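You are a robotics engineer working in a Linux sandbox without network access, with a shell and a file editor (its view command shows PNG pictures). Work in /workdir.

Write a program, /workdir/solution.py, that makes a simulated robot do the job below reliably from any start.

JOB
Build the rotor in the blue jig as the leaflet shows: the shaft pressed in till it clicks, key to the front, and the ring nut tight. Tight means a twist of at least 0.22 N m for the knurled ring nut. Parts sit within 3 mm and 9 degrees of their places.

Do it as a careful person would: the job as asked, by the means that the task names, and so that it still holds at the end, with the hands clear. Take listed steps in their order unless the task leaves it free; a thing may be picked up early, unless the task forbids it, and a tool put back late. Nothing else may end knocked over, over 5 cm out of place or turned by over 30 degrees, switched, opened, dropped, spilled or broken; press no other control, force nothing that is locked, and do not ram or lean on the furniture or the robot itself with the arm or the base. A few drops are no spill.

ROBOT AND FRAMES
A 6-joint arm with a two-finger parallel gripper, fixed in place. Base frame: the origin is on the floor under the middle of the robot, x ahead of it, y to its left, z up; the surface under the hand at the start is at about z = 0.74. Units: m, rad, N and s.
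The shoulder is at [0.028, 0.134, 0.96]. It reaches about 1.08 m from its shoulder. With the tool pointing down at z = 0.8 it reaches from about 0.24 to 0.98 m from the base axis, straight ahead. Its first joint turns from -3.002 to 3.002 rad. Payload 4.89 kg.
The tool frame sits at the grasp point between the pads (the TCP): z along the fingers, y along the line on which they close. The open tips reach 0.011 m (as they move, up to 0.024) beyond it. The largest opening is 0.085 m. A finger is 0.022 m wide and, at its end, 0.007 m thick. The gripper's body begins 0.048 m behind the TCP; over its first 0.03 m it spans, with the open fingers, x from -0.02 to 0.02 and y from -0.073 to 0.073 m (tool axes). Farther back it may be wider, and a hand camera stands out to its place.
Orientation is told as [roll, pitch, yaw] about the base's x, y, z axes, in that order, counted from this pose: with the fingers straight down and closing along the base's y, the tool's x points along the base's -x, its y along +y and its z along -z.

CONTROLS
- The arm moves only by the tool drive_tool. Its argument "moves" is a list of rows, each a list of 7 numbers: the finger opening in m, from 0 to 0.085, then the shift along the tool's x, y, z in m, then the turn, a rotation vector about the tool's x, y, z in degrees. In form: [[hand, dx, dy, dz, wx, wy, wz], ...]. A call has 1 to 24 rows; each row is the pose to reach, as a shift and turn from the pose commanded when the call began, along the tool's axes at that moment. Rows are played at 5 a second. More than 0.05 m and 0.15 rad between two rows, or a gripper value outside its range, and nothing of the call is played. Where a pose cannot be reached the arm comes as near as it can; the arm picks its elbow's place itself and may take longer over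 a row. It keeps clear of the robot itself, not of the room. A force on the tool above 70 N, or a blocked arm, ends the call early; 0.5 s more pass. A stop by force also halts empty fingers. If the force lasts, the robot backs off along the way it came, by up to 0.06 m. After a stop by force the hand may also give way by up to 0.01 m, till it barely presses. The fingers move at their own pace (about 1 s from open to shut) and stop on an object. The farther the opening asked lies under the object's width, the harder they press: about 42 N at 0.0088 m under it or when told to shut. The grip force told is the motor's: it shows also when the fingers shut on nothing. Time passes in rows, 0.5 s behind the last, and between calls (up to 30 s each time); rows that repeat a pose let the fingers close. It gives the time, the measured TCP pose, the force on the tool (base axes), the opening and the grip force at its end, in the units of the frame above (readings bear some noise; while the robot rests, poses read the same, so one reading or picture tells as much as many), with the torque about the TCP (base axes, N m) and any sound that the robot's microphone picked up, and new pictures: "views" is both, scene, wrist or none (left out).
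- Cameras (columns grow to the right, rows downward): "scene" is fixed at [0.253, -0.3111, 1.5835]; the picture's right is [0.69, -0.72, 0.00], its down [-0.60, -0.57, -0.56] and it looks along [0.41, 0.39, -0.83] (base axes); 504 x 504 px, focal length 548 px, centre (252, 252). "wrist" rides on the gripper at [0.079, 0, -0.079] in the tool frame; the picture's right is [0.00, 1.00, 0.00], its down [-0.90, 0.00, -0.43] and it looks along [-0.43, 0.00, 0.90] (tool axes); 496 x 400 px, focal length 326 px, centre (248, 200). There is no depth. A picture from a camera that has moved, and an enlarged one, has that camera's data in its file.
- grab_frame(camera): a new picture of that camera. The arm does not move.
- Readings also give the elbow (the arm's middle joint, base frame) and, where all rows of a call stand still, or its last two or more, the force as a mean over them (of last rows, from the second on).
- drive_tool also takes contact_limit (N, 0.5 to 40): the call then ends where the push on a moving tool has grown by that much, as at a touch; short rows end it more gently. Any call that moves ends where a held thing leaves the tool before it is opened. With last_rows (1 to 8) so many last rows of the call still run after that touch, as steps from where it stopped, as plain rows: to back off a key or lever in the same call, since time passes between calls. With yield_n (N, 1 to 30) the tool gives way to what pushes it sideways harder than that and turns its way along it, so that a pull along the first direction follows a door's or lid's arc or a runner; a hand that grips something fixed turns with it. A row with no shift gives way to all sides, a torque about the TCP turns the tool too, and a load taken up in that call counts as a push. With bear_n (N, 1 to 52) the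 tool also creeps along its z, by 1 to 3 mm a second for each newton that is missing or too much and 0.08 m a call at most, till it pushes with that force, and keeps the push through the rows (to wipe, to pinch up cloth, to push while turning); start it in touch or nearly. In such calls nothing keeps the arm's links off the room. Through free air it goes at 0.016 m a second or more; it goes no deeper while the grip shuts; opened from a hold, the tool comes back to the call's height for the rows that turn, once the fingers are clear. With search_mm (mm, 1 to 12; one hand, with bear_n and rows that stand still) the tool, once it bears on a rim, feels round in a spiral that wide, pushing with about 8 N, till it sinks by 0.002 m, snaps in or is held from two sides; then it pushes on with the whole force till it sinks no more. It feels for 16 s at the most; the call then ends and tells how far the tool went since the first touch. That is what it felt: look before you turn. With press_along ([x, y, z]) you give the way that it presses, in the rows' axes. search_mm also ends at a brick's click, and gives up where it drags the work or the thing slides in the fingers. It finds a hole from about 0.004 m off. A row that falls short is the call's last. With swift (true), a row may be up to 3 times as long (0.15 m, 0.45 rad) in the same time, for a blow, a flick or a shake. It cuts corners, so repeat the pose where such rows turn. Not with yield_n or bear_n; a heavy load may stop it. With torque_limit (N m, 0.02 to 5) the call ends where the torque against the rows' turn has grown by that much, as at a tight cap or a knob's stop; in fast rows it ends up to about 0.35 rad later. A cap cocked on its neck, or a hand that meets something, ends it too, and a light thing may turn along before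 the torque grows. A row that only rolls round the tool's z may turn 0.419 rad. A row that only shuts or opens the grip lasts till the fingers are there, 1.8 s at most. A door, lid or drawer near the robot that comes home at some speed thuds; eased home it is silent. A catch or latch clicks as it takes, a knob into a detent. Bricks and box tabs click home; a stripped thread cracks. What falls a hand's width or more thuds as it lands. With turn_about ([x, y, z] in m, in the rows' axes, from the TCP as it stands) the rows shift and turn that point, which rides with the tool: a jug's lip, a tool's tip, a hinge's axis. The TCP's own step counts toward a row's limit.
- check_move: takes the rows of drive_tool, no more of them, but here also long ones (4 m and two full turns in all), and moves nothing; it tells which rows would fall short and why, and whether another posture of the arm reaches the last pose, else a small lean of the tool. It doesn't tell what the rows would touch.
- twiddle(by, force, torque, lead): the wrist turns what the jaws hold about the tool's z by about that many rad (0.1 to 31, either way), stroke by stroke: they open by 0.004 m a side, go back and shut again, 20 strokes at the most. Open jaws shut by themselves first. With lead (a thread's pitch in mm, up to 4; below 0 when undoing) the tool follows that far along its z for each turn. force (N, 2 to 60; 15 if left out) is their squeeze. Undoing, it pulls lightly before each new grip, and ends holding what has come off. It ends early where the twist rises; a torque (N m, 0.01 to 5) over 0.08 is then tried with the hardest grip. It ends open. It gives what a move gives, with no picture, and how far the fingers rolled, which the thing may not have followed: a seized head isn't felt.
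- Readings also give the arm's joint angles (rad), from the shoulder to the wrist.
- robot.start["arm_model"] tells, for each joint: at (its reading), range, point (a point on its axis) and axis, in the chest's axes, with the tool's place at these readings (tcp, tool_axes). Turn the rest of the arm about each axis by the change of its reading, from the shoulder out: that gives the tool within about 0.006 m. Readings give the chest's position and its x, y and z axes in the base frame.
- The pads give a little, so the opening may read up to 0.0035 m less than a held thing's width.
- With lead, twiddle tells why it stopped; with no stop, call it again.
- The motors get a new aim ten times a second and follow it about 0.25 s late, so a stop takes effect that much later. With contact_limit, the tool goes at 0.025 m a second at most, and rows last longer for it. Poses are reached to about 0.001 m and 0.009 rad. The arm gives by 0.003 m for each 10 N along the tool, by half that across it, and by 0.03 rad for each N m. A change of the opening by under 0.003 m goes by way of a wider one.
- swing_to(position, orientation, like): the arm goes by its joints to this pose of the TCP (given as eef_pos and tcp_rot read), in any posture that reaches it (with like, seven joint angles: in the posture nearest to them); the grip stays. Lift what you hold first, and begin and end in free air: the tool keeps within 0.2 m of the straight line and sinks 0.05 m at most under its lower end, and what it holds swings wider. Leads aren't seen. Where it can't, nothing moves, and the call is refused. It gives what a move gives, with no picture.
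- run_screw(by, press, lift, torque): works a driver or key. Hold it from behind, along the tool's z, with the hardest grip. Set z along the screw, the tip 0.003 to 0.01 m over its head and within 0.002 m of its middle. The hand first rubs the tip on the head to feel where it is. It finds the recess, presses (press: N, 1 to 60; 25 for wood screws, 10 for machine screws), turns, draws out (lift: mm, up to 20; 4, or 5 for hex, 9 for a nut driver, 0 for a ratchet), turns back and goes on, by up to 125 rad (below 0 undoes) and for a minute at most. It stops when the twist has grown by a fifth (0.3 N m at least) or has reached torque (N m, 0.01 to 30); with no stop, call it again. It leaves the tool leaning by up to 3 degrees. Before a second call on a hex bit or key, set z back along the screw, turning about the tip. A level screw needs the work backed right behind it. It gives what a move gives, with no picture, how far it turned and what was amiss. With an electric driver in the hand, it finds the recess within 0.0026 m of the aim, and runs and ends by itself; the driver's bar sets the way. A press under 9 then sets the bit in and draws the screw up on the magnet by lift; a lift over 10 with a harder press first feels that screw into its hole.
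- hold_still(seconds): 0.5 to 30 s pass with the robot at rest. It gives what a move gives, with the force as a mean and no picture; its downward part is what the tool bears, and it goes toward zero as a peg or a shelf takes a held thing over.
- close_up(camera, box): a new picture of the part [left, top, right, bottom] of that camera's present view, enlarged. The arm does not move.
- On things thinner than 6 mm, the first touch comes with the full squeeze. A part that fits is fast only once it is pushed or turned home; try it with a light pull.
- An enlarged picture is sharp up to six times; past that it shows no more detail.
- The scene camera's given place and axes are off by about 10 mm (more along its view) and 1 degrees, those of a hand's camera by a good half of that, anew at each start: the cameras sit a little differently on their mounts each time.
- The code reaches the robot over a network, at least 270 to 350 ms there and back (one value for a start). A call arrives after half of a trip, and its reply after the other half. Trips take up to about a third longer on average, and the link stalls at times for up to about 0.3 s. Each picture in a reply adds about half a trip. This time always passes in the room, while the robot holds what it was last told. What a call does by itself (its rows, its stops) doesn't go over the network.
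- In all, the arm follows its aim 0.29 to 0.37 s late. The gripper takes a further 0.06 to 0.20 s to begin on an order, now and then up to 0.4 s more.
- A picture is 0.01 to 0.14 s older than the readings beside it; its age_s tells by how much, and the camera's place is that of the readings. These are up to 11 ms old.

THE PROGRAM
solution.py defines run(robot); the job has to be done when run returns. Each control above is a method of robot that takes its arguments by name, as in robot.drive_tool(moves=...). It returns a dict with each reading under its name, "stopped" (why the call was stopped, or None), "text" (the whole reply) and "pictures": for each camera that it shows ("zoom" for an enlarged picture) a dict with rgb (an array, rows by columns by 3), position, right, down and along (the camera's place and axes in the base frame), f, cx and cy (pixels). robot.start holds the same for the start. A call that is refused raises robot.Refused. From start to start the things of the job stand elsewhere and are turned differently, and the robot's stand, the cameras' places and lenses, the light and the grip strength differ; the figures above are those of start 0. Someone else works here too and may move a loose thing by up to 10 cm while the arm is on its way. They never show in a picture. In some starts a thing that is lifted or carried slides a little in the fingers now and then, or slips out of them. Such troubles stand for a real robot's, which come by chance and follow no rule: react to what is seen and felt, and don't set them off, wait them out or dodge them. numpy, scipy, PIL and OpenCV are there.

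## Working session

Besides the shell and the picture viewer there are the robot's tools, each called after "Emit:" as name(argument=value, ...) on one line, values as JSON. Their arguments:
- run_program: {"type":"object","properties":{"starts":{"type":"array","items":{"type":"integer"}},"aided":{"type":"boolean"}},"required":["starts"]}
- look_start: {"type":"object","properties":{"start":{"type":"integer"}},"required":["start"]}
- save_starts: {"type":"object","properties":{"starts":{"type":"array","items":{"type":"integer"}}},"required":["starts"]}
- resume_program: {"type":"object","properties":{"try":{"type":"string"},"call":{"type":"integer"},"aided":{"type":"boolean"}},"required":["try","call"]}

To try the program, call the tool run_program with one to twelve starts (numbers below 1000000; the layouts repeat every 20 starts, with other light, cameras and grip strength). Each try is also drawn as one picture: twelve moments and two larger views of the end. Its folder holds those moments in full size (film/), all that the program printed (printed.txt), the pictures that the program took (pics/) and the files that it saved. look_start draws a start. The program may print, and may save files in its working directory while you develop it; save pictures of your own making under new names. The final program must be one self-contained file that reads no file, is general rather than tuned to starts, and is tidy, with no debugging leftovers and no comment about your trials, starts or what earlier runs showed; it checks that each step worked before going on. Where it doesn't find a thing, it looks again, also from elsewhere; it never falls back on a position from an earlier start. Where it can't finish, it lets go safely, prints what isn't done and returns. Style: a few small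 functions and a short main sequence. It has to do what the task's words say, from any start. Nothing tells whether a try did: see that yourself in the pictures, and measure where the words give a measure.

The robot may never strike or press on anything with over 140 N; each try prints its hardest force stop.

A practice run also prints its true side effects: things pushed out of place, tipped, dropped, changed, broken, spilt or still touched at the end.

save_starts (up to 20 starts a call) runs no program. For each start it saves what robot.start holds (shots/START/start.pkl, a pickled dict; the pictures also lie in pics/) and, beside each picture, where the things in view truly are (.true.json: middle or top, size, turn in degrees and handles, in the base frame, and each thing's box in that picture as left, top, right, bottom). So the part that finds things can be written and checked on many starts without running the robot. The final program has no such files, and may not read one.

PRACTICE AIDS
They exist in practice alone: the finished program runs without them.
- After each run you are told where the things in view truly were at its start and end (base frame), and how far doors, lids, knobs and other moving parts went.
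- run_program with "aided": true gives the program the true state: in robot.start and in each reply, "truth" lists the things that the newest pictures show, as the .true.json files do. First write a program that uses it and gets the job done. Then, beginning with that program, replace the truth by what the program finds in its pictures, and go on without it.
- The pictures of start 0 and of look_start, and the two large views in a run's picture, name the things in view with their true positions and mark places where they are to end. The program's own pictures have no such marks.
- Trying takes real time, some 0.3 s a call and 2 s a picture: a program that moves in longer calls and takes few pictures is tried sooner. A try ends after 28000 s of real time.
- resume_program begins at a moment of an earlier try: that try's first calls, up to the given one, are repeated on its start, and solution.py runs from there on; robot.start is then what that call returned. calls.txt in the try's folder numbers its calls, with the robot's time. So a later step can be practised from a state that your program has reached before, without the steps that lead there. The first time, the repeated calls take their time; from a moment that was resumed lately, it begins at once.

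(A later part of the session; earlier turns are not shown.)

```bash
cd /workdir && cat src/a_core.py src/b_survey.py
```

```text
"""Build the rotor in the blue jig: shaft, end ring, two packs, four magnets, end ring, nut, bearing.

Every part is found with the hand camera by fitting its edges, measured again in the fingers,
lowered under a force limit, and checked in a picture before the next one is fetched.
Poses are 4 x 4 matrices in the base frame. A part's own frame sits in the middle of its top face,
x toward its key; the hand's frame sits at the TCP, z up along the fingers, x away from the camera.
"""
from collections import namedtuple

import cv2
import numpy as np
from numpy.linalg import inv, norm
from scipy.ndimage import gaussian_filter1d
from scipy.spatial.transform import Rotation

MM = 0.001
DEG = np.pi / 180
TABLE = 0.74
OPEN = 0.085
TOOL_AXES = np.diag([-1.0, 1.0, -1.0])


class Unfinished(Exception):
    """A step that could not be done."""


# ---------------------------------------------------------------- geometry

def at(x=0.0, y=0.0, z=0.0, roll=0.0, pitch=0.0, yaw=0.0):
    pose = np.eye(4)
    pose[:3, :3] = Rotation.from_euler("xyz", [roll, pitch, yaw]).as_matrix()
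    pose[:3, 3] = x, y, z
    return pose


def coords(pose):
    return np.r_[pose[:3, 3], Rotation.from_matrix(pose[:3, :3]).as_euler("xyz")]


def wrap(angle, period=2 * np.pi):
    return (angle + period / 2) % period - period / 2


def lean(pose):
    return np.arccos(np.clip(pose[2, 2], -1, 1))


def put(pose, edges):
    """Edges are rows of a point and its tangent; this moves them by a pose."""
    return np.hstack([edges[:, :3] @ pose[:3, :3].T + pose[:3, 3], edges[:, 3:] @ pose[:3, :3].T])


def line(a, b, n):
    a, b = np.array(a) * MM, np.array(b) * MM
    points = a + (b - a) * np.linspace(0.1, 0.9, n)[:, None]
    return np.hstack([points, np.tile((b - a) / norm(b - a), (n, 1))])


def chain(corners, n):
    return np.vstack([line(a, b, n) for a, b in zip(corners, corners[1:])])


def rectangle(x0, x1, half, z, n):
    return chain([(x0, -half, z), (x1, -half, z), (x1, half, z), (x0, half, z), (x0, -half, z)], n)


def circle(radius, z, n, start=0, end=360):
    t = (start + (np.arange(n) + 0.5) / n * (end - start)) * DEG
    return np.c_[radius * MM * np.cos(t), radius * MM * np.sin(t), z * MM + 0 * t, -np.sin(t), np.cos(t), 0 * t]


# ---------------------------------------------------------------- the parts (edge models in mm)

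KEYED_DISC = np.vstack([circle(28.25, 0, 40), circle(7.15, 0, 22, 30, 330),
                        chain([(6.5, -2.95, 0), (9.72, -2.95, 0), (9.72, 2.95, 0), (6.5, 2.95, 0)], 5)])
SLOT = rectangle(18.12, 23.8, 9.32, 0, 4)
SLOT_RADIUS = 0.02096
SLOT_ANGLES = np.array([-135, 135, -45, 45]) * DEG
JIG_EDGES = np.vstack(
    [put(at(z=-0.0276), rectangle(26, 42, 30, 0, 10)), circle(22, 0, 36), circle(7.2, 0, 16, 52, 308),
     line((4.7, -5.4, 0), (4.7, 5.4, 0), 6)]
    + [put(at(x, y), circle(2.2, -25, 8)) for x in (-0.032, 0.032) for y in (-0.052, 0.052)])
JIG_HEIGHT = 0.036

COLLAR_TOP, COLLAR_FOOT, SHAFT_STEP, THREAD_TOP = 0.0851, 0.0911, 0.035, 0.024
STAND_HEIGHT, TRAY_FLOOR = 0.0255, 0.0035


def flat(edges):
    return lambda eye: edges


def shaft_edges(eye):
    """The shaft's edges that show from eye, a point in its own frame."""
    side = np.arctan2(eye[1], eye[0])
    flanks = [line((0, s * r, z0), (0, s * r, z1), n)
              for s in (-1, 1) for r, z0, z1, n in ((7, -40, -72, 8), (5, -5, -22, 3))]
    rounds = flanks + [circle(3.6, 0, 16), circle(12, -85.1, 22, -110, 110), circle(12, -91.1, 16, -80, 80)]
    key = [line((9.25, -2.65, -85.1), (9.25, 2.65, -85.1), 5)]
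    for s in (-1, 1):
        x = 6.5 if s * side > 17 * DEG else 9.25
        key.append(line((x, s * 2.65, -87), (x, s * 2.65, -40), 16))
    return np.vstack([put(at(yaw=side), np.vstack(rounds))] + key)


def magnet_edges(eye):
    """The outline of a magnet block as seen from eye, a point in its own frame."""
    corners = np.array([(i * (2.5 - inset), j * (9 - inset), z) for i in (-1, 1) for j in (-1, 1)
                        for inset, z in ((1, 0), (0, -2), (0, -33), (1, -35))])
    toward = Rotation.align_vectors([[0, 0, 1]], [eye / MM - (0, 0, -17)])[0].apply(corners - eye / MM)
    hull = corners[cv2.convexHull((toward[:, :2] / toward[:, 2:]).astype(np.float32), returnPoints=False).ravel()]
    return np.vstack([line(a, b, int(norm(a - b))) for a, b in zip(hull, np.roll(hull, 1, axis=0))])


Part = namedtuple("Part", "name width height grip edges period")
SHAFT = Part("shaft", 0.010, 0.111, 0.022, shaft_edges, 2 * np.pi)
RING = Part("end ring", 0.058, 0.008, 0.0068, flat(KEYED_DISC), 2 * np.pi)
PACK = Part("lamination pack", 0.058, 0.018, 0.013,
            flat(np.vstack([KEYED_DISC] + [put(at(yaw=a), SLOT) for a in SLOT_ANGLES])), 2 * np.pi)
MAGNET = Part("magnet", 0.018, 0.035, 0.014, magnet_edges, np.pi)
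NUT = Part("ring nut", 0.034, 0.013, 0.0115, flat(np.vstack([circle(9.1, 0, 36), circle(6.6, 0, 36)])), 0)
BEARING = Part("ball bearing", 0.026, 0.008, 0.0068,
               flat(np.vstack([circle(11.54, 0, 40), circle(6.79, 0, 30)])), 0)


# ---------------------------------------------------------------- pictures and edge fitting

class View:
    """A picture with its camera; mount corrects the camera's given place and axes."""

    def __init__(self, picture, mount=np.zeros(6)):
        self.rgb = np.asarray(picture["rgb"], np.float32)
        self.f = picture["f"]
        self.centre = np.array([picture["cx"], picture["cy"]]) - 0.5
        u, _, vt = np.linalg.svd(np.array([picture["right"], picture["down"], picture["along"]]).T)
        self.given = at(*picture["position"])
        self.given[:3, :3] = u @ vt
        self.mounted(mount)

    def mounted(self, mount):
        pose = self.given @ at(*mount)
        self.eye, self.axes = pose[:3, 3], pose[:3, :3]
        return self

    def eye_in(self, pose):
        return (self.eye - pose[:3, 3]) @ pose[:3, :3]

    def project(self, points):
        q = (np.asarray(points) - self.eye) @ self.axes
        return q[..., :2] / np.maximum(q[..., 2:], 1e-3) * self.f + self.centre

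    def on_level(self, points, z):
        """Where the rays through these points meet the height z."""
        ray = points - self.eye
        return (self.eye + ray * (z - self.eye[2]) / ray[..., 2:])[..., :2]

    def sample(self, pixels, border=cv2.BORDER_REPLICATE):
        pixels = pixels.astype(np.float32)
        return cv2.remap(self.rgb, pixels[..., 0], pixels[..., 1], cv2.INTER_LINEAR, borderMode=border)

    def plan(self, middle, cells, cell, border=cv2.BORDER_REPLICATE):
        """The picture as seen from straight above: columns along x, rows along y."""
        x, y = np.meshgrid(*[np.arange(-cells, cells + 1) * cell] * 2)
        return self.sample(self.project(np.dstack([x, y, 0 * x]) + middle), border)


def match(view, model, guesses, span, cell=0.4 * MM):
    """The guess, shifted level by up to span, whose edges lie best on the picture's; and its score."""
    middle = guesses[0][:3, 3]
    outlines = []
    for guess in guesses:
        edges = put(guess, model(view.eye_in(guess)))
        points = view.on_level(edges[:, :3], middle[2])
        along = view.on_level(edges[:, :3] + 1e-4 * edges[:, 3:], middle[2]) - points
        bins = np.round(np.arctan2(along[:, 1], along[:, 0]) / (np.pi / 8)).astype(int) % 8
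        outlines.append((np.round((points - middle[:2]) / cell).astype(int), bins))
    n = int(span / cell)
    cells = n + max(abs(points).max() for points, _ in outlines) + 1
    plan = cv2.GaussianBlur(np.log(view.plan(middle, cells, cell) + 20), (0, 0), 1.0)
    gx, gy = cv2.Sobel(plan, -1, 1, 0) / 8, cv2.Sobel(plan, -1, 0, 1) / 8
    across = np.array([norm(np.cos(a) * gy - np.sin(a) * gx, axis=2) for a in np.arange(8) * np.pi / 8])
    strength = across ** 3 / (across.max(0) ** 2 + 1e-9) / (across.max(0) + 0.04)
    best = -1, None
    for guess, (points, bins) in zip(guesses, outlines):
        score = sum(strength[k, j - n:j + n + 1, i - n:i + n + 1] for (i, j), k in zip(points + cells, bins))
        j, i = np.unravel_index(score.argmax(), score.shape)
        if score[j, i] / len(bins) > best[0]:
            best = score[j, i] / len(bins), at((i - n) * cell, (j - n) * cell) @ guess
    return best[1], best[0]


def trace(view, edges, reach):
    """For each model point, the strongest picture edge within reach pixels: place, normal, found."""
    pixels = view.project(edges[:, :3])
    along = view.project(edges[:, :3] + 1e-4 * edges[:, 3:]) - pixels
    along /= norm(along, axis=1)[:, None] + 1e-12
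    normal = along[:, ::-1] * [1, -1]
    steps = np.arange(-reach - 2, reach + 2.1, 0.5)
    ray = pixels[:, None] + steps[:, None] * normal[:, None]
    profile = np.mean([view.sample(ray + k * along[:, None]) for k in (-1.5, 0, 1.5)], axis=0)
    slope = 2 * norm(gaussian_filter1d(profile, 1.5, axis=1, order=1), axis=2)
    peak = slope[:, 4:-4].argmax(1) + 4
    a, b, c = (slope[np.arange(len(edges)), peak + k] for k in (-1, 0, 1))
    inside = ((ray > 0) & (ray < np.array(view.rgb.shape[1::-1]) - 1)).all((1, 2))
    offset = steps[peak] + 0.25 * (a - c) / np.minimum(a - 2 * b + c, -1e-6)
    return pixels + normal * offset[:, None], normal, inside & (b >= a) & (b >= c) & (b > 2.5)


def misfit(scene, x, traces):
    return np.concatenate([((view.project(edges[:, :3]) - place) * normal).sum(1)[found]
                           for (view, edges), (place, normal, found) in zip(scene(x), traces)])


def solve(scene, x, prior, spread, traces, tolerance):
    """One robust Gauss-Newton step for the parameters x of scene(x), a list of (view, edges)."""
    r = misfit(scene, x, traces)
    jacobian = np.array([(misfit(scene, x + 1e-3 * d, traces) - r) * 1e3 for d in np.diag(spread)]).T
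    step = np.zeros(len(x))
    for k in range(8):
        weight = 1 / (1 + ((r + jacobian @ step) / (tolerance / (1.5 + k) + 0.2)) ** 2)
        step = -np.linalg.solve(jacobian.T * weight @ jacobian + np.eye(len(x)),
                                jacobian.T @ (weight * r) + (x - prior) / spread)
    return x + step * spread


def fit(scene, x, spread, reaches=(6, 4, 3, 2)):
    """Fit x to the pictures' edges; also gives the share of model points that lie on an edge."""
    prior, spread = x, np.array(spread)
    for reach in reaches:
        traces = [trace(view, edges, reach) for view, edges in scene(x)]
        x = solve(scene, x, prior, spread, traces, reach)
    return x, np.sum(abs(misfit(scene, x, traces)) < 1) / sum(len(t[2]) for t in traces)


FIXED = 1e-6
LYING = [5 * MM, 5 * MM, FIXED, FIXED, FIXED, 5 * DEG]
LEVEL = [5 * MM, 5 * MM, 5 * MM, FIXED, FIXED, 5 * DEG]
FREE = [5 * MM, 5 * MM, 5 * MM, 5 * DEG, 5 * DEG, 5 * DEG]


def locate(view, model, guesses, span, spread):
    """The pose of a model in a picture, and the share of its edges that the picture bears out."""
    rough, _ = match(view, model, guesses, span)
    edges = model(view.eye_in(rough))
    x, share = fit(lambda x: [(view, put(rough @ at(*x), edges))], np.zeros(6), spread)
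    return rough @ at(*x), share


# ---------------------------------------------------------------- what lies on the table

Thing = namedtuple("Thing", "kind place points")
HEIGHTS = {"jig": 0.012, "tray": 0.04, "stand": 0.026, RING.name: 0.008, PACK.name: 0.018,
           NUT.name: 0.013, BEARING.name: 0.008, "other": 0.025}


def classify(short, long, fill, tint, light):
    """A blob's kind from its size, and its pixels' tint and brightness against the table's."""
    warm, blue = tint.T
    if np.mean((blue > 0.35) & (warm < 0.25)) > 0.3 and 0.06 < short < 0.13 and 0.1 < long < 0.18:
        return "jig"
    if 0.14 < long < 0.26 and short < 0.08:
        return "tray"
    if np.mean((warm > 0.35) & (blue < -0.15)) > 0.4 and 0.045 < short and long < 0.085:
        return RING.name
    if np.mean(warm > 0.8) > 0.12 and 0.016 < short and long < 0.045:
        return BEARING.name
    if 0.025 < short and long < 0.05:
        return NUT.name
    if 0.05 < short and long < 0.08 and fill < 0.84 and long < 1.3 * short:
        return PACK.name
    if 0.035 < short < 0.09 and long < 0.13:
        return "stand"
    return "other"


def things_in(view, cell=1.5 * MM):
    """The blobs that stand out from the green table, each with points (x, y, top) to keep clear of."""
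    middle = np.r_[view.on_level(view.eye + view.axes[:, 2], TABLE + 0.008), TABLE + 0.008]
    cells = int(0.55 / cell)
    plan = view.plan(middle, cells, cell, cv2.BORDER_CONSTANT)
    seen = cv2.erode(np.uint8(plan.sum(2) > 0), np.ones((5, 5))) > 0
    red, green, blue = np.log(plan + 8).transpose(2, 0, 1)
    tint = np.dstack([red - green, blue - green])
    table = seen & (tint[..., 0] < -0.12) & (tint[..., 1] < 0.08)
    if table.sum() < 1000:
        return []
    tint -= np.median(tint[table], axis=0)
    light = green - np.median(green[table])
    solid = np.uint8(~seen | (tint[..., 0] > 0.2) | (tint[..., 1] > 0.3) | (light < -1.1))
    solid = cv2.morphologyEx(solid, cv2.MORPH_OPEN, np.ones((2, 2)))
    count, labels, boxes, _ = cv2.connectedComponentsWithStats(solid)
    things = []
    for k in np.flatnonzero(boxes[1:, 4] * cell ** 2 > 50e-6) + 1:
        blob = labels == k
        outline = max(cv2.findContours(np.uint8(blob), cv2.RETR_EXTERNAL, cv2.CHAIN_APPROX_NONE)[0], key=len)
        place, size, _ = cv2.minAreaRect(outline)
        if (blob & ~seen).any():
            kind, bright = "wall", np.uint8(blob & seen & (light > 0.1))
            blob = cv2.morphologyEx(bright, cv2.MORPH_OPEN, np.ones((5, 5))) > 0
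            heights = 0.02 + 3 * cell * cv2.distanceTransform(np.uint8(labels == k), cv2.DIST_L2, 3)
        else:
            fill = cv2.contourArea(outline) / max(size[0] * size[1], 1)
            kind = classify(*np.sort(size) * cell + cell, fill, tint[blob], light[blob])
            heights = np.full(blob.shape, HEIGHTS[kind])
            log_blob(kind, (np.array(place) - cells) * cell + middle[:2], np.sort(size) * cell + cell, fill, tint[blob], light[blob])  # dbg
        j, i = np.nonzero(blob[::3, ::3])
        points = np.c_[(np.c_[i, j] * 3 - cells) * cell + middle[:2], TABLE + heights[3 * j, 3 * i]]
        things.append(Thing(kind, (np.array(place) - cells) * cell + middle[:2], points))
    return things


def merge(views):
    """The things of several views; of each, the sighting from most nearly above."""
    sightings = [(norm(thing.place - view.eye[:2]), thing) for view in views for thing in things_in(view)]
    things = []
    for _, thing in sorted(sightings, key=lambda s: s[0]):
        if thing.kind == "wall" or all(t.kind == "wall" or norm(t.place - thing.place) > 0.025 for t in things):
            things.append(thing)
    return things
```

```bash
cd /workdir && cat src/c_arm.py src/d_cell.py
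```

```text
# ---------------------------------------------------------------- the arm

def tip_depth(opening):
    """How far the finger tips reach beyond the TCP at an opening."""
    return 0.057 * np.sqrt(1 - (opening / 0.114 - 0.103) ** 2) - 0.0328


class Arm:
    """Drives the hand to absolute poses and takes pictures with the calibrated hand camera."""

    def __init__(self, robot):
        self.robot = robot
        self.opening = OPEN
        self.mount = np.zeros(6)
        self.bias = np.zeros(3)
        self.read(robot.start)
        self.aim = self.pose
        self.camera = inv(self.pose) @ View(robot.start["pictures"]["wrist"]).given

    def read(self, reply):
        self.reply = reply
        self.pose = at(*(reply["eef_pos"] + self.bias), *reply["tcp_rot"])
        self.width = reply["grip_width"]
        log_reply(self)  # dbg

    def move(self, goal, opening=None, step=0.045, rest=0, **guard):
        """Go straight to goal; False if the move was stopped or fell short."""
        self.opening = self.opening if opening is None else float(np.clip(opening, 0, OPEN))
        start, change = coords(self.aim), coords(goal) - coords(self.aim)
        n = int(max(norm(change[:3]) / step, norm(change[3:]) / 0.13)) + 1
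        path = [at(*(start + change * k / n)) for k in range(1, n + 1)] + [goal] * rest
        while path:
            leg, path = path[:22], path[22:]
            rows = [TOOL_AXES @ np.c_[m[:3, 3], Rotation.from_matrix(m[:3, :3]).as_rotvec(degrees=True)]
                    for m in inv(self.aim) @ np.array(leg)]
            self.read(self.robot.drive_tool(moves=[[self.opening, *row.T.ravel().tolist()] for row in rows], **guard))
            self.aim = leg[-1].copy()
            miss = norm(self.pose[:3, 3] - self.aim[:3, 3])
            if self.reply["stopped"] or miss > 0.01 or "bear_n" in guard:
                self.aim = self.pose
                return False
        return True

    def shift(self, dz, **options):
        return self.move(at(z=dz) @ self.aim, **options)

    def grip(self, opening):
        self.move(self.aim, opening, rest=1)

    def trim(self, goal):
        """Go to goal, making up for what the arm lags behind its aim."""
        for _ in range(3):
            miss = coords(inv(goal) @ self.pose)
            if norm(miss[:2]) < 0.3 * MM and abs(miss[2]) < MM and norm(miss[3:]) < 0.35 * DEG:
                return
            self.aim = self.pose
            self.move(goal, step=0.01)

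    def travel(self, goal, height, opening=None):
        """Go to goal by way of a level at least at that height."""
        for pose in self.aim, goal:
            waypoint = at(z=max(height - pose[2, 3], 0)) @ pose
            if norm(waypoint - self.aim) > MM:
                self.move(waypoint, opening if pose is goal else None)
        if norm(goal - self.aim) > MM:
            self.move(goal, opening)

    def look(self, point=None, radius=None):
        """A picture from the hand camera, enlarged to that radius round point if one is given."""
        if point is None:
            picture = self.robot.grab_frame(camera="wrist")["pictures"]["wrist"]
        else:
            whole = self.robot.start["pictures"]["wrist"]
            size = np.array(whole["rgb"].shape[1::-1])
            q = inv(self.pose @ self.camera @ at(*self.mount)) @ np.r_[point, 1]
            half = size / 2 * np.clip(whole["f"] * radius / q[2] / (size[1] / 2), 1 / 6, 0.95)
            middle = np.clip(q[:2] / q[2] * whole["f"] + (whole["cx"], whole["cy"]), half, size - half)
            box = np.r_[middle - half, middle + half].round().astype(int).tolist()
            picture = self.robot.close_up(camera="wrist", box=box)["pictures"]["zoom"]
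        view = View(picture, self.mount)
        view.hand = view.given @ inv(self.camera)
        log_view(self, view)  # dbg
        return view

    def facing(self, point, distance, yaw=0.0, pitch=0.0, aside=(0, 0)):
        """The hand's pose from which the camera sees point at that distance, aside of the picture's middle."""
        turn = at(pitch=pitch, yaw=yaw)
        seen = turn @ self.camera @ np.r_[distance * np.r_[aside, 1], 1]
        return at(*(point - seen[:3])) @ turn


# ---------------------------------------------------------------- finding the jig and the parts

TRAVEL = TABLE + 0.175
SURVEY = TABLE + 0.44
PALM = 0.048
CALIBRATION_VIEWS = [(0, 0, 0, 0), (0, 22, 0.3, -0.25), (0, -14, -0.3, -0.15), (80, 0, -0.3, -0.2),
                     (-80, 0, 0.3, -0.2), (-80, 0, -0.25, 0.05)]


class Cell:
    """The robot with what it knows of the table: the things on it, the jig and the stack's height."""

    def __init__(self, robot):
        self.arm = Arm(robot)
        self.things = things_in(View(robot.start["pictures"]["scene"]))
        jigs = self.places("jig")
        self.middle = jigs[0] if jigs else np.array([0.62, 0.0])
        self.jig = None
        self.stack = 0.0

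    def places(self, kind):
        return [thing.place for thing in self.things if thing.kind == kind]

    def forget(self, place):
        self.things = [t for t in self.things if t.kind == "wall" or norm(t.place - place) > 0.02]

    def survey(self, shift=0.0):
        """Look straight down on the table from three places."""
        arm, views = self.arm, []
        arm.move(at(*arm.aim[:2, 3], max(arm.aim[2, 3], TRAVEL)) @ at(yaw=coords(arm.aim)[5]), OPEN)
        for side in np.array([1, 0, -1]) * (1 if arm.aim[1, 3] > self.middle[1] else -1):
            point = np.r_[self.middle + (0.02 + shift, 0.28 * side - 0.03), TABLE]
            goal = arm.facing(point, SURVEY - TABLE, pitch=25 * DEG)
            arm.travel(goal, goal[2, 3])
            views.append(arm.look())
        self.things = merge(views)
        log_things(self)  # dbg
        return views


def calibrate(cell):
    """Find the jig, and from several views of it the true mounting of the hand camera."""
    arm = cell.arm
    for shift in 0, -0.1, 0.1:
        overview = cell.survey(shift)
        if cell.places("jig"):
            break
    else:
        raise Unfinished("the blue jig was not found")
    jig = at(*cell.places("jig")[0], TABLE + JIG_HEIGHT)
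    turns = np.arange(0, 360, 3) * DEG
    views, traces, hands = [], [], []
    for yaw, pitch, *aside in CALIBRATION_VIEWS:
        arm.move(arm.facing(jig[:3, 3] - (0, 0, 0.015), 0.25, yaw * DEG, pitch * DEG, aside), rest=3)
        view = arm.look(jig[:3, 3] - (0, 0, 0.015), 0.07)
        guesses = [jig @ at(z=z * MM, yaw=a) for a in turns for z in (0, -9, 9)]
        pose, share = locate(view, flat(JIG_EDGES), guesses, 0.028, FREE)
        log(f"jig view {fmt(pose)} {share:.2f}")  # dbg
        if share > 0.6:
            views.append(view)
            traces.append(trace(view, put(pose, JIG_EDGES), 2))
            hands.append(arm.pose)
            jig, turns = at(*pose[:2, 3], jig[2, 3], yaw=coords(pose)[5]), [0]
    if len(views) < len(CALIBRATION_VIEWS) - 1:
        raise Unfinished("the jig could not be measured")

    def scene(x):
        return [(view.mounted(x[:6]), put(jig @ at(*x[6:]), JIG_EDGES)) for view in views]

    spread = np.array([10 * MM] * 3 + [DEG] * 3 + [20 * MM, 20 * MM, 0.1 * MM, FIXED, FIXED, 5 * DEG])
    x = np.zeros(12)
    for tolerance in 200, 20, 4, 3:
        x = solve(scene, x, np.zeros(12), spread, traces, tolerance)
    arm.mount, cell.jig = x[:6], jig @ at(*x[6:])
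    log(f"mount {x[:6]*1000} jig {fmt(cell.jig)} rms {misfit(scene, x, traces).std():.2f}")  # dbg
    align_readings(arm, views, hands)
    cell.middle = cell.jig[:2, 3]
    cell.things = merge([view.mounted(arm.mount) for view in overview])
    log_things(cell)  # dbg


def align_readings(arm, views, hands):
    """Fix the camera's given place on the hand, and the offset between its frame and the TCP readings."""
    lhs = np.vstack([np.c_[hand[:3, :3], np.eye(3)] for hand in hands] + [0.3 * np.eye(6)[3:]])
    rhs = np.concatenate([view.given[:3, 3] - hand[:3, 3] for view, hand in zip(views, hands)] + [np.zeros(3)])
    arm.camera[:3, 3], arm.bias = np.linalg.lstsq(lhs, rhs, rcond=None)[0].reshape(2, 3)
    turns = [hand[:3, :3].T @ view.given[:3, :3] for view, hand in zip(views, hands)]
    arm.camera[:3, :3] = Rotation.from_matrix(turns).mean().as_matrix()
    log(f"camera {fmt(arm.camera)} bias {arm.bias*1000} res {1000*(lhs@np.r_[arm.camera[:3,3],arm.bias]-rhs).std():.2f}")  # dbg
    arm.read(arm.reply)
    arm.aim = arm.pose


def above(limit, model):
    """The model without its edges that lie more than limit under its top."""
    return lambda eye: (edges := model(eye))[edges[:, 2] > -limit]


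def find_disc(cell, part, place):
    arm, top = cell.arm, TABLE + part.height
    arm.travel(at(*place, TRAVEL), TRAVEL, OPEN)
    view = arm.look((*place, top), part.width / 2 + 0.02)
    guesses = [at(*place, top, yaw=a) for a in np.arange(0, part.period + DEG, 4 * DEG)]
    pose, share = locate(view, part.edges, guesses, 0.016, LYING)
    log_fit(view, part.edges, pose, share, "find " + part.name)  # dbg
    return pose if share > 0.6 else None


def find_shaft(cell, part, place):
    arm, top = cell.arm, TABLE + STAND_HEIGHT + COLLAR_FOOT + 0.0005
    for yaw in 0, 100 * DEG, -100 * DEG:
        arm.travel(at(*place, TRAVEL, yaw=yaw), TRAVEL, OPEN)
        view = arm.look((*place, top - 0.06), 0.05)
        guesses = [at(*place, top, yaw=yaw + np.pi + a) for a in np.arange(-64, 65, 4) * DEG]
        pose, share = locate(view, part.edges, guesses, 0.016, LYING)
        pose, share = locate(view, part.edges, [at(*pose[:2, 3] - place) @ g for g in guesses], 0.003, LYING)
        log_fit(view, part.edges, pose, share, "find " + part.name)  # dbg
        if share > 0.6:
            return pose
    return None


def find_magnet(cell, part, place):
    arm, top = cell.arm, TABLE + TRAY_FLOOR + part.height
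    tray = next(t for t in cell.things if t.place is place)
    along = np.linalg.svd(tray.points[:, :2] - tray.points[:, :2].mean(0), full_matrices=False)[2][0]
    yaw = np.arctan2(along[1], along[0]) % np.pi
    arm.travel(at(*place, TRAVEL, yaw=yaw - np.pi / 2), TRAVEL, OPEN)
    view = arm.look((*place, top), 0.085)
    offsets = np.arange(-0.085, 0.085, MM)
    strip = np.array([[(*(place + along * s + along[::-1] * (1, -1) * t * MM), top - 0.002) for s in offsets]
                      for t in range(-5, 6)])
    level = gaussian_filter1d(view.sample(view.project(strip)).mean((0, 2)), 1.5)
    dark = np.flatnonzero(level < 0.45 * np.median(level))
    log(f"tray dark {offsets[dark]*1000} min {level.min():.0f} med {np.median(level):.0f}")  # dbg
    if not len(dark):
        return None
    guess = at(*(place + along * offsets[dark[0]]), top, yaw=yaw)
    pose, share = locate(view, above(0.013, part.edges), [guess], 0.012, LYING)
    log_fit(view, above(0.013, part.edges), pose, share, "find " + part.name)  # dbg
    return pose if share > 0.5 else None


def find(cell, part):
    """The pose of such a part, seen from close by; the table is searched anew if none is where it was."""
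    kind, finder = {SHAFT.name: ("stand", find_shaft), MAGNET.name: ("tray", find_magnet)}.get(
        part.name, (part.name, find_disc))
    for shift in 0, -0.08, 0.08, None:
        for place in sorted(cell.places(kind), key=lambda p: norm(p - cell.middle)):
            pose = finder(cell, part, place)
            if pose is not None:
                return pose
        if shift is not None:
            cell.survey(shift)
    raise Unfinished(f"no {part.name} was found")
```

```bash
cd /workdir && cat src/e_job.py src/z_dbg.py build.sh dev.py mont.py; ls runs; nproc
```

```text
# ---------------------------------------------------------------- picking and carrying

def clearance(cell, hand, opening):
    """The level gap between the hand at this pose and whatever stands as high round it."""
    tip, half = -tip_depth(opening), opening / 2
    outline = [(x, s * y, z) for s in (-1, 1) for x in (-0.011, 0, 0.011) for y, z in (
        (half, tip), (half + 0.008, tip), (half + 0.015, tip + 0.02), (half + 0.03, tip + 0.04), (0.075, PALM))]
    outline += [(x, y, 0.055) for x in (-0.06, -0.11) for y in (-0.03, 0, 0.03)]
    outline = np.array(outline) @ hand[:3, :3].T + hand[:3, 3]
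    stack = put(cell.jig, circle(29, 1000 * cell.stack, 24))[:, :3]
    points = np.vstack([t.points for t in cell.things if t.kind == "wall" or norm(t.place - hand[:2, 3]) > 0.02]
                       + [stack, put(cell.jig, circle(5, 92, 6))[:, :3]])
    points = points[norm(points[:, :2] - hand[:2, 3], axis=1) < 0.15]
    gaps = norm(outline[:, None, :2] - points[:, :2], axis=2)
    return gaps[outline[:, 2:] < points[:, 2] + 0.004].min(initial=1)


def grip_pose(cell, part, pose, seat):
    """How to take the part so that the hand has room and the wrist can turn it onto its seat."""
    yaw = coords(pose)[5]
    base = at(*pose[:2, 3], pose[2, 3] - part.grip + tip_depth(part.width - 0.002))
    if part is SHAFT:
        return base @ at(yaw=np.clip(wrap(yaw + np.pi), -120 * DEG, 120 * DEG))
    if part is MAGNET:
        return base @ at(yaw=wrap(yaw, np.pi) if abs(wrap(yaw, np.pi)) < 80 * DEG
                         else np.sign(wrap(coords(seat)[5], np.pi)) * np.pi / 2 + wrap(yaw - np.pi / 2, np.pi))
    turn = wrap(coords(seat)[5] - yaw) if part.period else 0
    choices = [a for a in np.arange(-115, 116, 5) * DEG if abs(wrap(a + turn)) < 116 * DEG]
    return base @ at(yaw=max(choices, key=lambda a: min(clearance(cell, base @ at(yaw=a), part.width + 0.012), 0.015)
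                             - 0.001 * (a ** 2 + wrap(a + turn) ** 2)))


def pick(cell, part, pose, seat):
    """Take the part; its pose in the hand, or None if it is not there any more."""
    arm = cell.arm
    hand = grip_pose(cell, part, pose, seat)
    log(f"grip {fmt(hand)} clearance {clearance(cell, hand, part.width + 0.012):.3f}")  # dbg
    arm.travel(at(z=part.grip + 0.012) @ hand, TRAVEL, part.width + 0.012)
    model = above(0.013, part.edges) if part is MAGNET else part.edges
    view = arm.look((pose @ (0, 0, -0.05 if part is SHAFT else 0, 1))[:3], 0.04 if part is SHAFT else part.width / 2 + 0.008)
    now, share = locate(view, model, [pose], 0.004, LYING)
    log_fit(view, model, now, share, "near " + part.name)  # dbg
    if share < 0.5:
        return None
    hand = now @ inv(pose) @ hand
    arm.aim = arm.pose
    if not arm.move(hand, step=0.005, contact_limit=8):
        return None
    arm.grip(0)
    if abs(arm.width - part.width) > 0.005:
        arm.grip(part.width + 0.012)
        return None
    held = inv(arm.pose) @ now
    held[1, 3] = 0
    cell.forget(now[:2, 3]) if part is not MAGNET and part is not SHAFT else None
    return held


def in_hand(arm, part, held):
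    """The part's present pose in the hand, or None if the hand is empty."""
    if abs(arm.width - part.width) > 0.005:
        return None
    middle = {SHAFT.name: -0.06, MAGNET.name: -0.017}.get(part.name, 0)
    radius = {SHAFT.name: 0.04, MAGNET.name: 0.022}.get(part.name, part.width / 2 + 0.006)
    view = arm.look((arm.pose @ held @ (0, 0, middle, 1))[:3], radius)
    guesses = [view.hand @ at(z=-drop * MM) @ held for drop in (0, 2, 4, 6)]
    pose, share = locate(view, part.edges, guesses, 0.006, FREE)
    log_fit(view, part.edges, pose, share, f"held {part.name} {fmt(inv(view.hand) @ pose)} was {fmt(held)}")  # dbg
    return held if part in (SHAFT, MAGNET, NUT, BEARING) else inv(view.hand) @ pose


def bring(cell, part, seat):
    """Fetch such a part and hold it just over the way to its seat; the hand's pose for seating it."""
    arm = cell.arm
    for _ in range(5):
        held = pick(cell, part, find(cell, part), seat)
        if held is None:
            continue
        if not part.period:
            seat = at(*seat[:3, 3], yaw=coords(held)[5])
        if part is MAGNET:
            seat = seat @ at(yaw=np.pi * (abs(coords(seat @ inv(held))[5]) > np.pi / 2))
        entry = cell.jig[2, 3] + (0 if part is SHAFT else COLLAR_FOOT) + part.height + 0.006
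        over = at(z=entry - seat[2, 3]) @ seat
        arm.travel(over @ inv(held), (over @ inv(held))[2, 3] + 0.01)
        held = in_hand(arm, part, held)
        if held is not None:
            arm.trim(over @ inv(held))
            return seat @ inv(held)
    raise Unfinished(f"the {part.name} could not be brought to the jig")


# ---------------------------------------------------------------- the steps

def let_go(arm, part):
    arm.grip(part.width + 0.012)
    arm.move(at(z=TRAVEL - arm.aim[2, 3]) @ arm.aim)


def fit_shaft(cell):
    arm = cell.arm
    seat = cell.jig @ at(z=COLLAR_FOOT)
    hand = bring(cell, SHAFT, seat)
    arm.move(at(z=-0.002) @ hand, step=0.002, contact_limit=10)
    log(f"short by {1000*(arm.pose[2,3]-hand[2,3]):.1f}")  # dbg
    for n in 15, 25, 40:
        arm.move(arm.aim, rest=8, bear_n=n)
        log(f"short by {1000*(arm.pose[2,3]-hand[2,3]):.1f}")  # dbg
        if arm.pose[2, 3] - hand[2, 3] < 0.0005:
            break
    arm.move(at(z=0.0005) @ arm.pose)
    let_go(arm, SHAFT)
    view = arm.look((seat @ (0, 0, -0.05, 1))[:3], 0.04)
    pose, share = locate(view, SHAFT.edges, [seat], 0.004, FREE)
    log_fit(view, SHAFT.edges, pose, share, "seated " + fmt(inv(seat) @ pose))  # dbg
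    cell.stack = COLLAR_FOOT - COLLAR_TOP


def fit_disc(cell, part):
    arm = cell.arm
    seat = cell.jig @ at(z=cell.stack + part.height)
    hand = bring(cell, part, seat)
    lowest = cell.jig[2, 3] + COLLAR_FOOT - PALM + 0.003
    goal = at(z=max(lowest - hand[2, 3], -0.002)) @ hand
    arm.move(goal, step=0.004, contact_limit=10)
    log(f"short by {1000*(arm.pose[2,3]-hand[2,3]):.1f} / {1000*(arm.pose[2,3]-goal[2,3]):.1f}")  # dbg
    if part is NUT:
        for k in range(3):
            arm.read(arm.robot.twiddle(by=31, force=15, torque=0.3, lead=1.5))
            arm.aim = arm.pose
            log(arm.reply["text"])  # dbg
            view = arm.look(seat[:3, 3], 0.025)
            pose, share = locate(view, part.edges, [at(z=k * MM) @ seat for k in range(0, 14, 2)], 0.002, LEVEL)
            log_fit(view, part.edges, pose, share, "seated " + fmt(inv(seat) @ pose))  # dbg
            if arm.reply["stopped"]:
                break
    let_go(arm, part)
    view = arm.look(seat[:3, 3], part.width / 2 + 0.008)
    pose, share = locate(view, part.edges, [seat], 0.004, LEVEL)
    log_fit(view, part.edges, pose, share, "seated " + fmt(inv(seat) @ pose))  # dbg
    cell.stack += part.height
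    return pose


def fit_magnet(cell, pack, angle):
    arm = cell.arm
    seat = at(*cell.jig[:2, 3], cell.jig[2, 3] + cell.stack - 0.001, yaw=coords(pack)[5] + angle) @ at(SLOT_RADIUS)
    hand = bring(cell, MAGNET, seat)
    arm.move(at(z=MAGNET.height + 0.005) @ hand)
    arm.trim(at(z=MAGNET.height + 0.005) @ hand)
    goal = at(z=MAGNET.grip + 0.0025) @ hand
    arm.move(goal, step=0.002, contact_limit=8)
    log(f"short by {1000*(arm.pose[2,3]-goal[2,3]):.1f}")  # dbg
    let_go(arm, MAGNET)
    arm.look(seat[:3, 3], 0.04)


def run(robot):
    cell = Cell(robot)
    try:
        calibrate(cell)
        fit_shaft(cell)
        fit_disc(cell, RING)
        fit_disc(cell, PACK)
        pack = fit_disc(cell, PACK)
        for angle in SLOT_ANGLES:
            fit_magnet(cell, pack, angle)
        fit_disc(cell, RING)
        fit_disc(cell, NUT)
        fit_disc(cell, BEARING)
    except Unfinished as problem:
        print("Not done:", problem)


np.set_printoptions(precision=2, suppress=True, linewidth=200)
DBG = {"n": 0, "blobs": True, "call": 0}
def log(text): print(text)
def fmt(p): return str(np.round(coords(p) / np.r_[[MM] * 3, [DEG] * 3], 1).tolist())
def log_reply(arm):
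    r = arm.reply
    known = ("t", "eef_pos", "tcp_rot", "force", "moment", "grip_width", "grasp_force", "joint angles", "elbow", "chest position", "chest axes", "text", "pictures", "truth", "arm_model", "stopped", "joints allow a turn about the tool's z of")
    extra = {k: v for k, v in r.items() if k not in known}
    print(f"   t={r['t']} {fmt(arm.pose)} F{r['force']} M{r['moment']} w={1000*r['grip_width']:.1f} g={r['grasp_force']}", (r["stopped"] or "")[:70], extra or "")
def log_view(arm, view): pass
def log_blob(kind, place, size, fill, tint, light):
    if DBG["blobs"]: print("blob", kind, place.round(3), (size * 1000).round(), round(fill, 2), np.median(tint, axis=0), np.percentile(light, [10, 50, 90]))
def log_things(cell): print("things", [(t.kind, (t.place * 1000).round().astype(int).tolist()) for t in cell.things if t.kind != "wall"])
def log_fit(view, model, pose, share, name):
    DBG["n"] += 1
    print(f"fit{DBG['n']:03d} {name}: {fmt(pose)} share {share:.2f}")
    im = view.rgb.clip(0, 255).astype(np.uint8).copy()
    for u in view.project(put(pose, model(view.eye_in(pose)))[:, :3]):
        cv2.circle(im, tuple(np.round(np.clip(u, -1e4, 1e4) * 8).astype(int).tolist()), 8, (255, 0, 255), -1, cv2.LINE_AA, 3)
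    cv2.imwrite(f"fit{DBG['n']:03d}.jpg", im[..., ::-1])
#!/bin/bash
cd /workdir
if [ "$1" = final ]; then cat src/[a-y]_*.py | grep -v '# dbg$' > solution.py; else cat src/*.py > solution.py; fi
python3 -m py_compile solution.py
import json,glob,pickle,sys,time
from PIL import Image
exec(''.join(open(f).read() for f in sorted(glob.glob('/workdir/src/*.py'))))
np.set_printoptions(precision=3,suppress=True,linewidth=160)
def pic(path):
    d=json.load(open(path[:-4]+'.json')); d['rgb']=np.array(Image.open(path).convert('RGB')); return d
def draw(v,E,k=1):
    im=cv2.resize(v.rgb.clip(0,255).astype(np.uint8),None,fx=k,fy=k,interpolation=cv2.INTER_CUBIC)
    for u in v.project(E[:,:3]): cv2.circle(im,tuple(np.round(((u+.5)*k-.5)*8).astype(int).tolist()),8,(255,0,0),-1,cv2.LINE_AA,3)
    return im
def show(ims,cols,out='v/a.png',scale=1):
    if scale!=1: ims=[cv2.resize(np.clip(i,0,255).astype(np.uint8),None,fx=scale,fy=scale,interpolation=cv2.INTER_AREA) for i in ims]
    h=max(i.shape[0] for i in ims);w=max(i.shape[1] for i in ims);rows=(len(ims)+cols-1)//cols
    M=np.zeros((h*rows,w*cols,3),np.uint8)
    for k,i in enumerate(ims): M[(k//cols)*h:(k//cols)*h+i.shape[0],(k%cols)*w:(k%cols)*w+i.shape[1]]=np.clip(i,0,255)
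    cv2.imwrite(out,M[...,::-1])
import sys
from PIL import Image, ImageDraw
def mont(files,out,cols=3,scale=1.0):
    ims=[Image.open(f).convert('RGB') for f in files]
    w=int(max(i.width for i in ims)*scale);h=int(max(i.height for i in ims)*scale)
    rows=(len(ims)+cols-1)//cols
    M=Image.new('RGB',(w*cols,h*rows))
    for k,i in enumerate(ims):
        i=i.resize((int(i.width*scale),int(i.height*scale)),Image.LANCZOS)
        ImageDraw.Draw(i).text((3,3),files[k].split('/')[-1][:-4],fill=(255,0,255))
        M.paste(i,((k%cols)*w,(k//cols)*h))
    M.save(out)
if __name__=='__main__':
    mont(sys.argv[4:],sys.argv[1],int(sys.argv[2]),float(sys.argv[3]))
002_start0
003_start0
004_start0
005_start0
006_start0
007_start0
2
```

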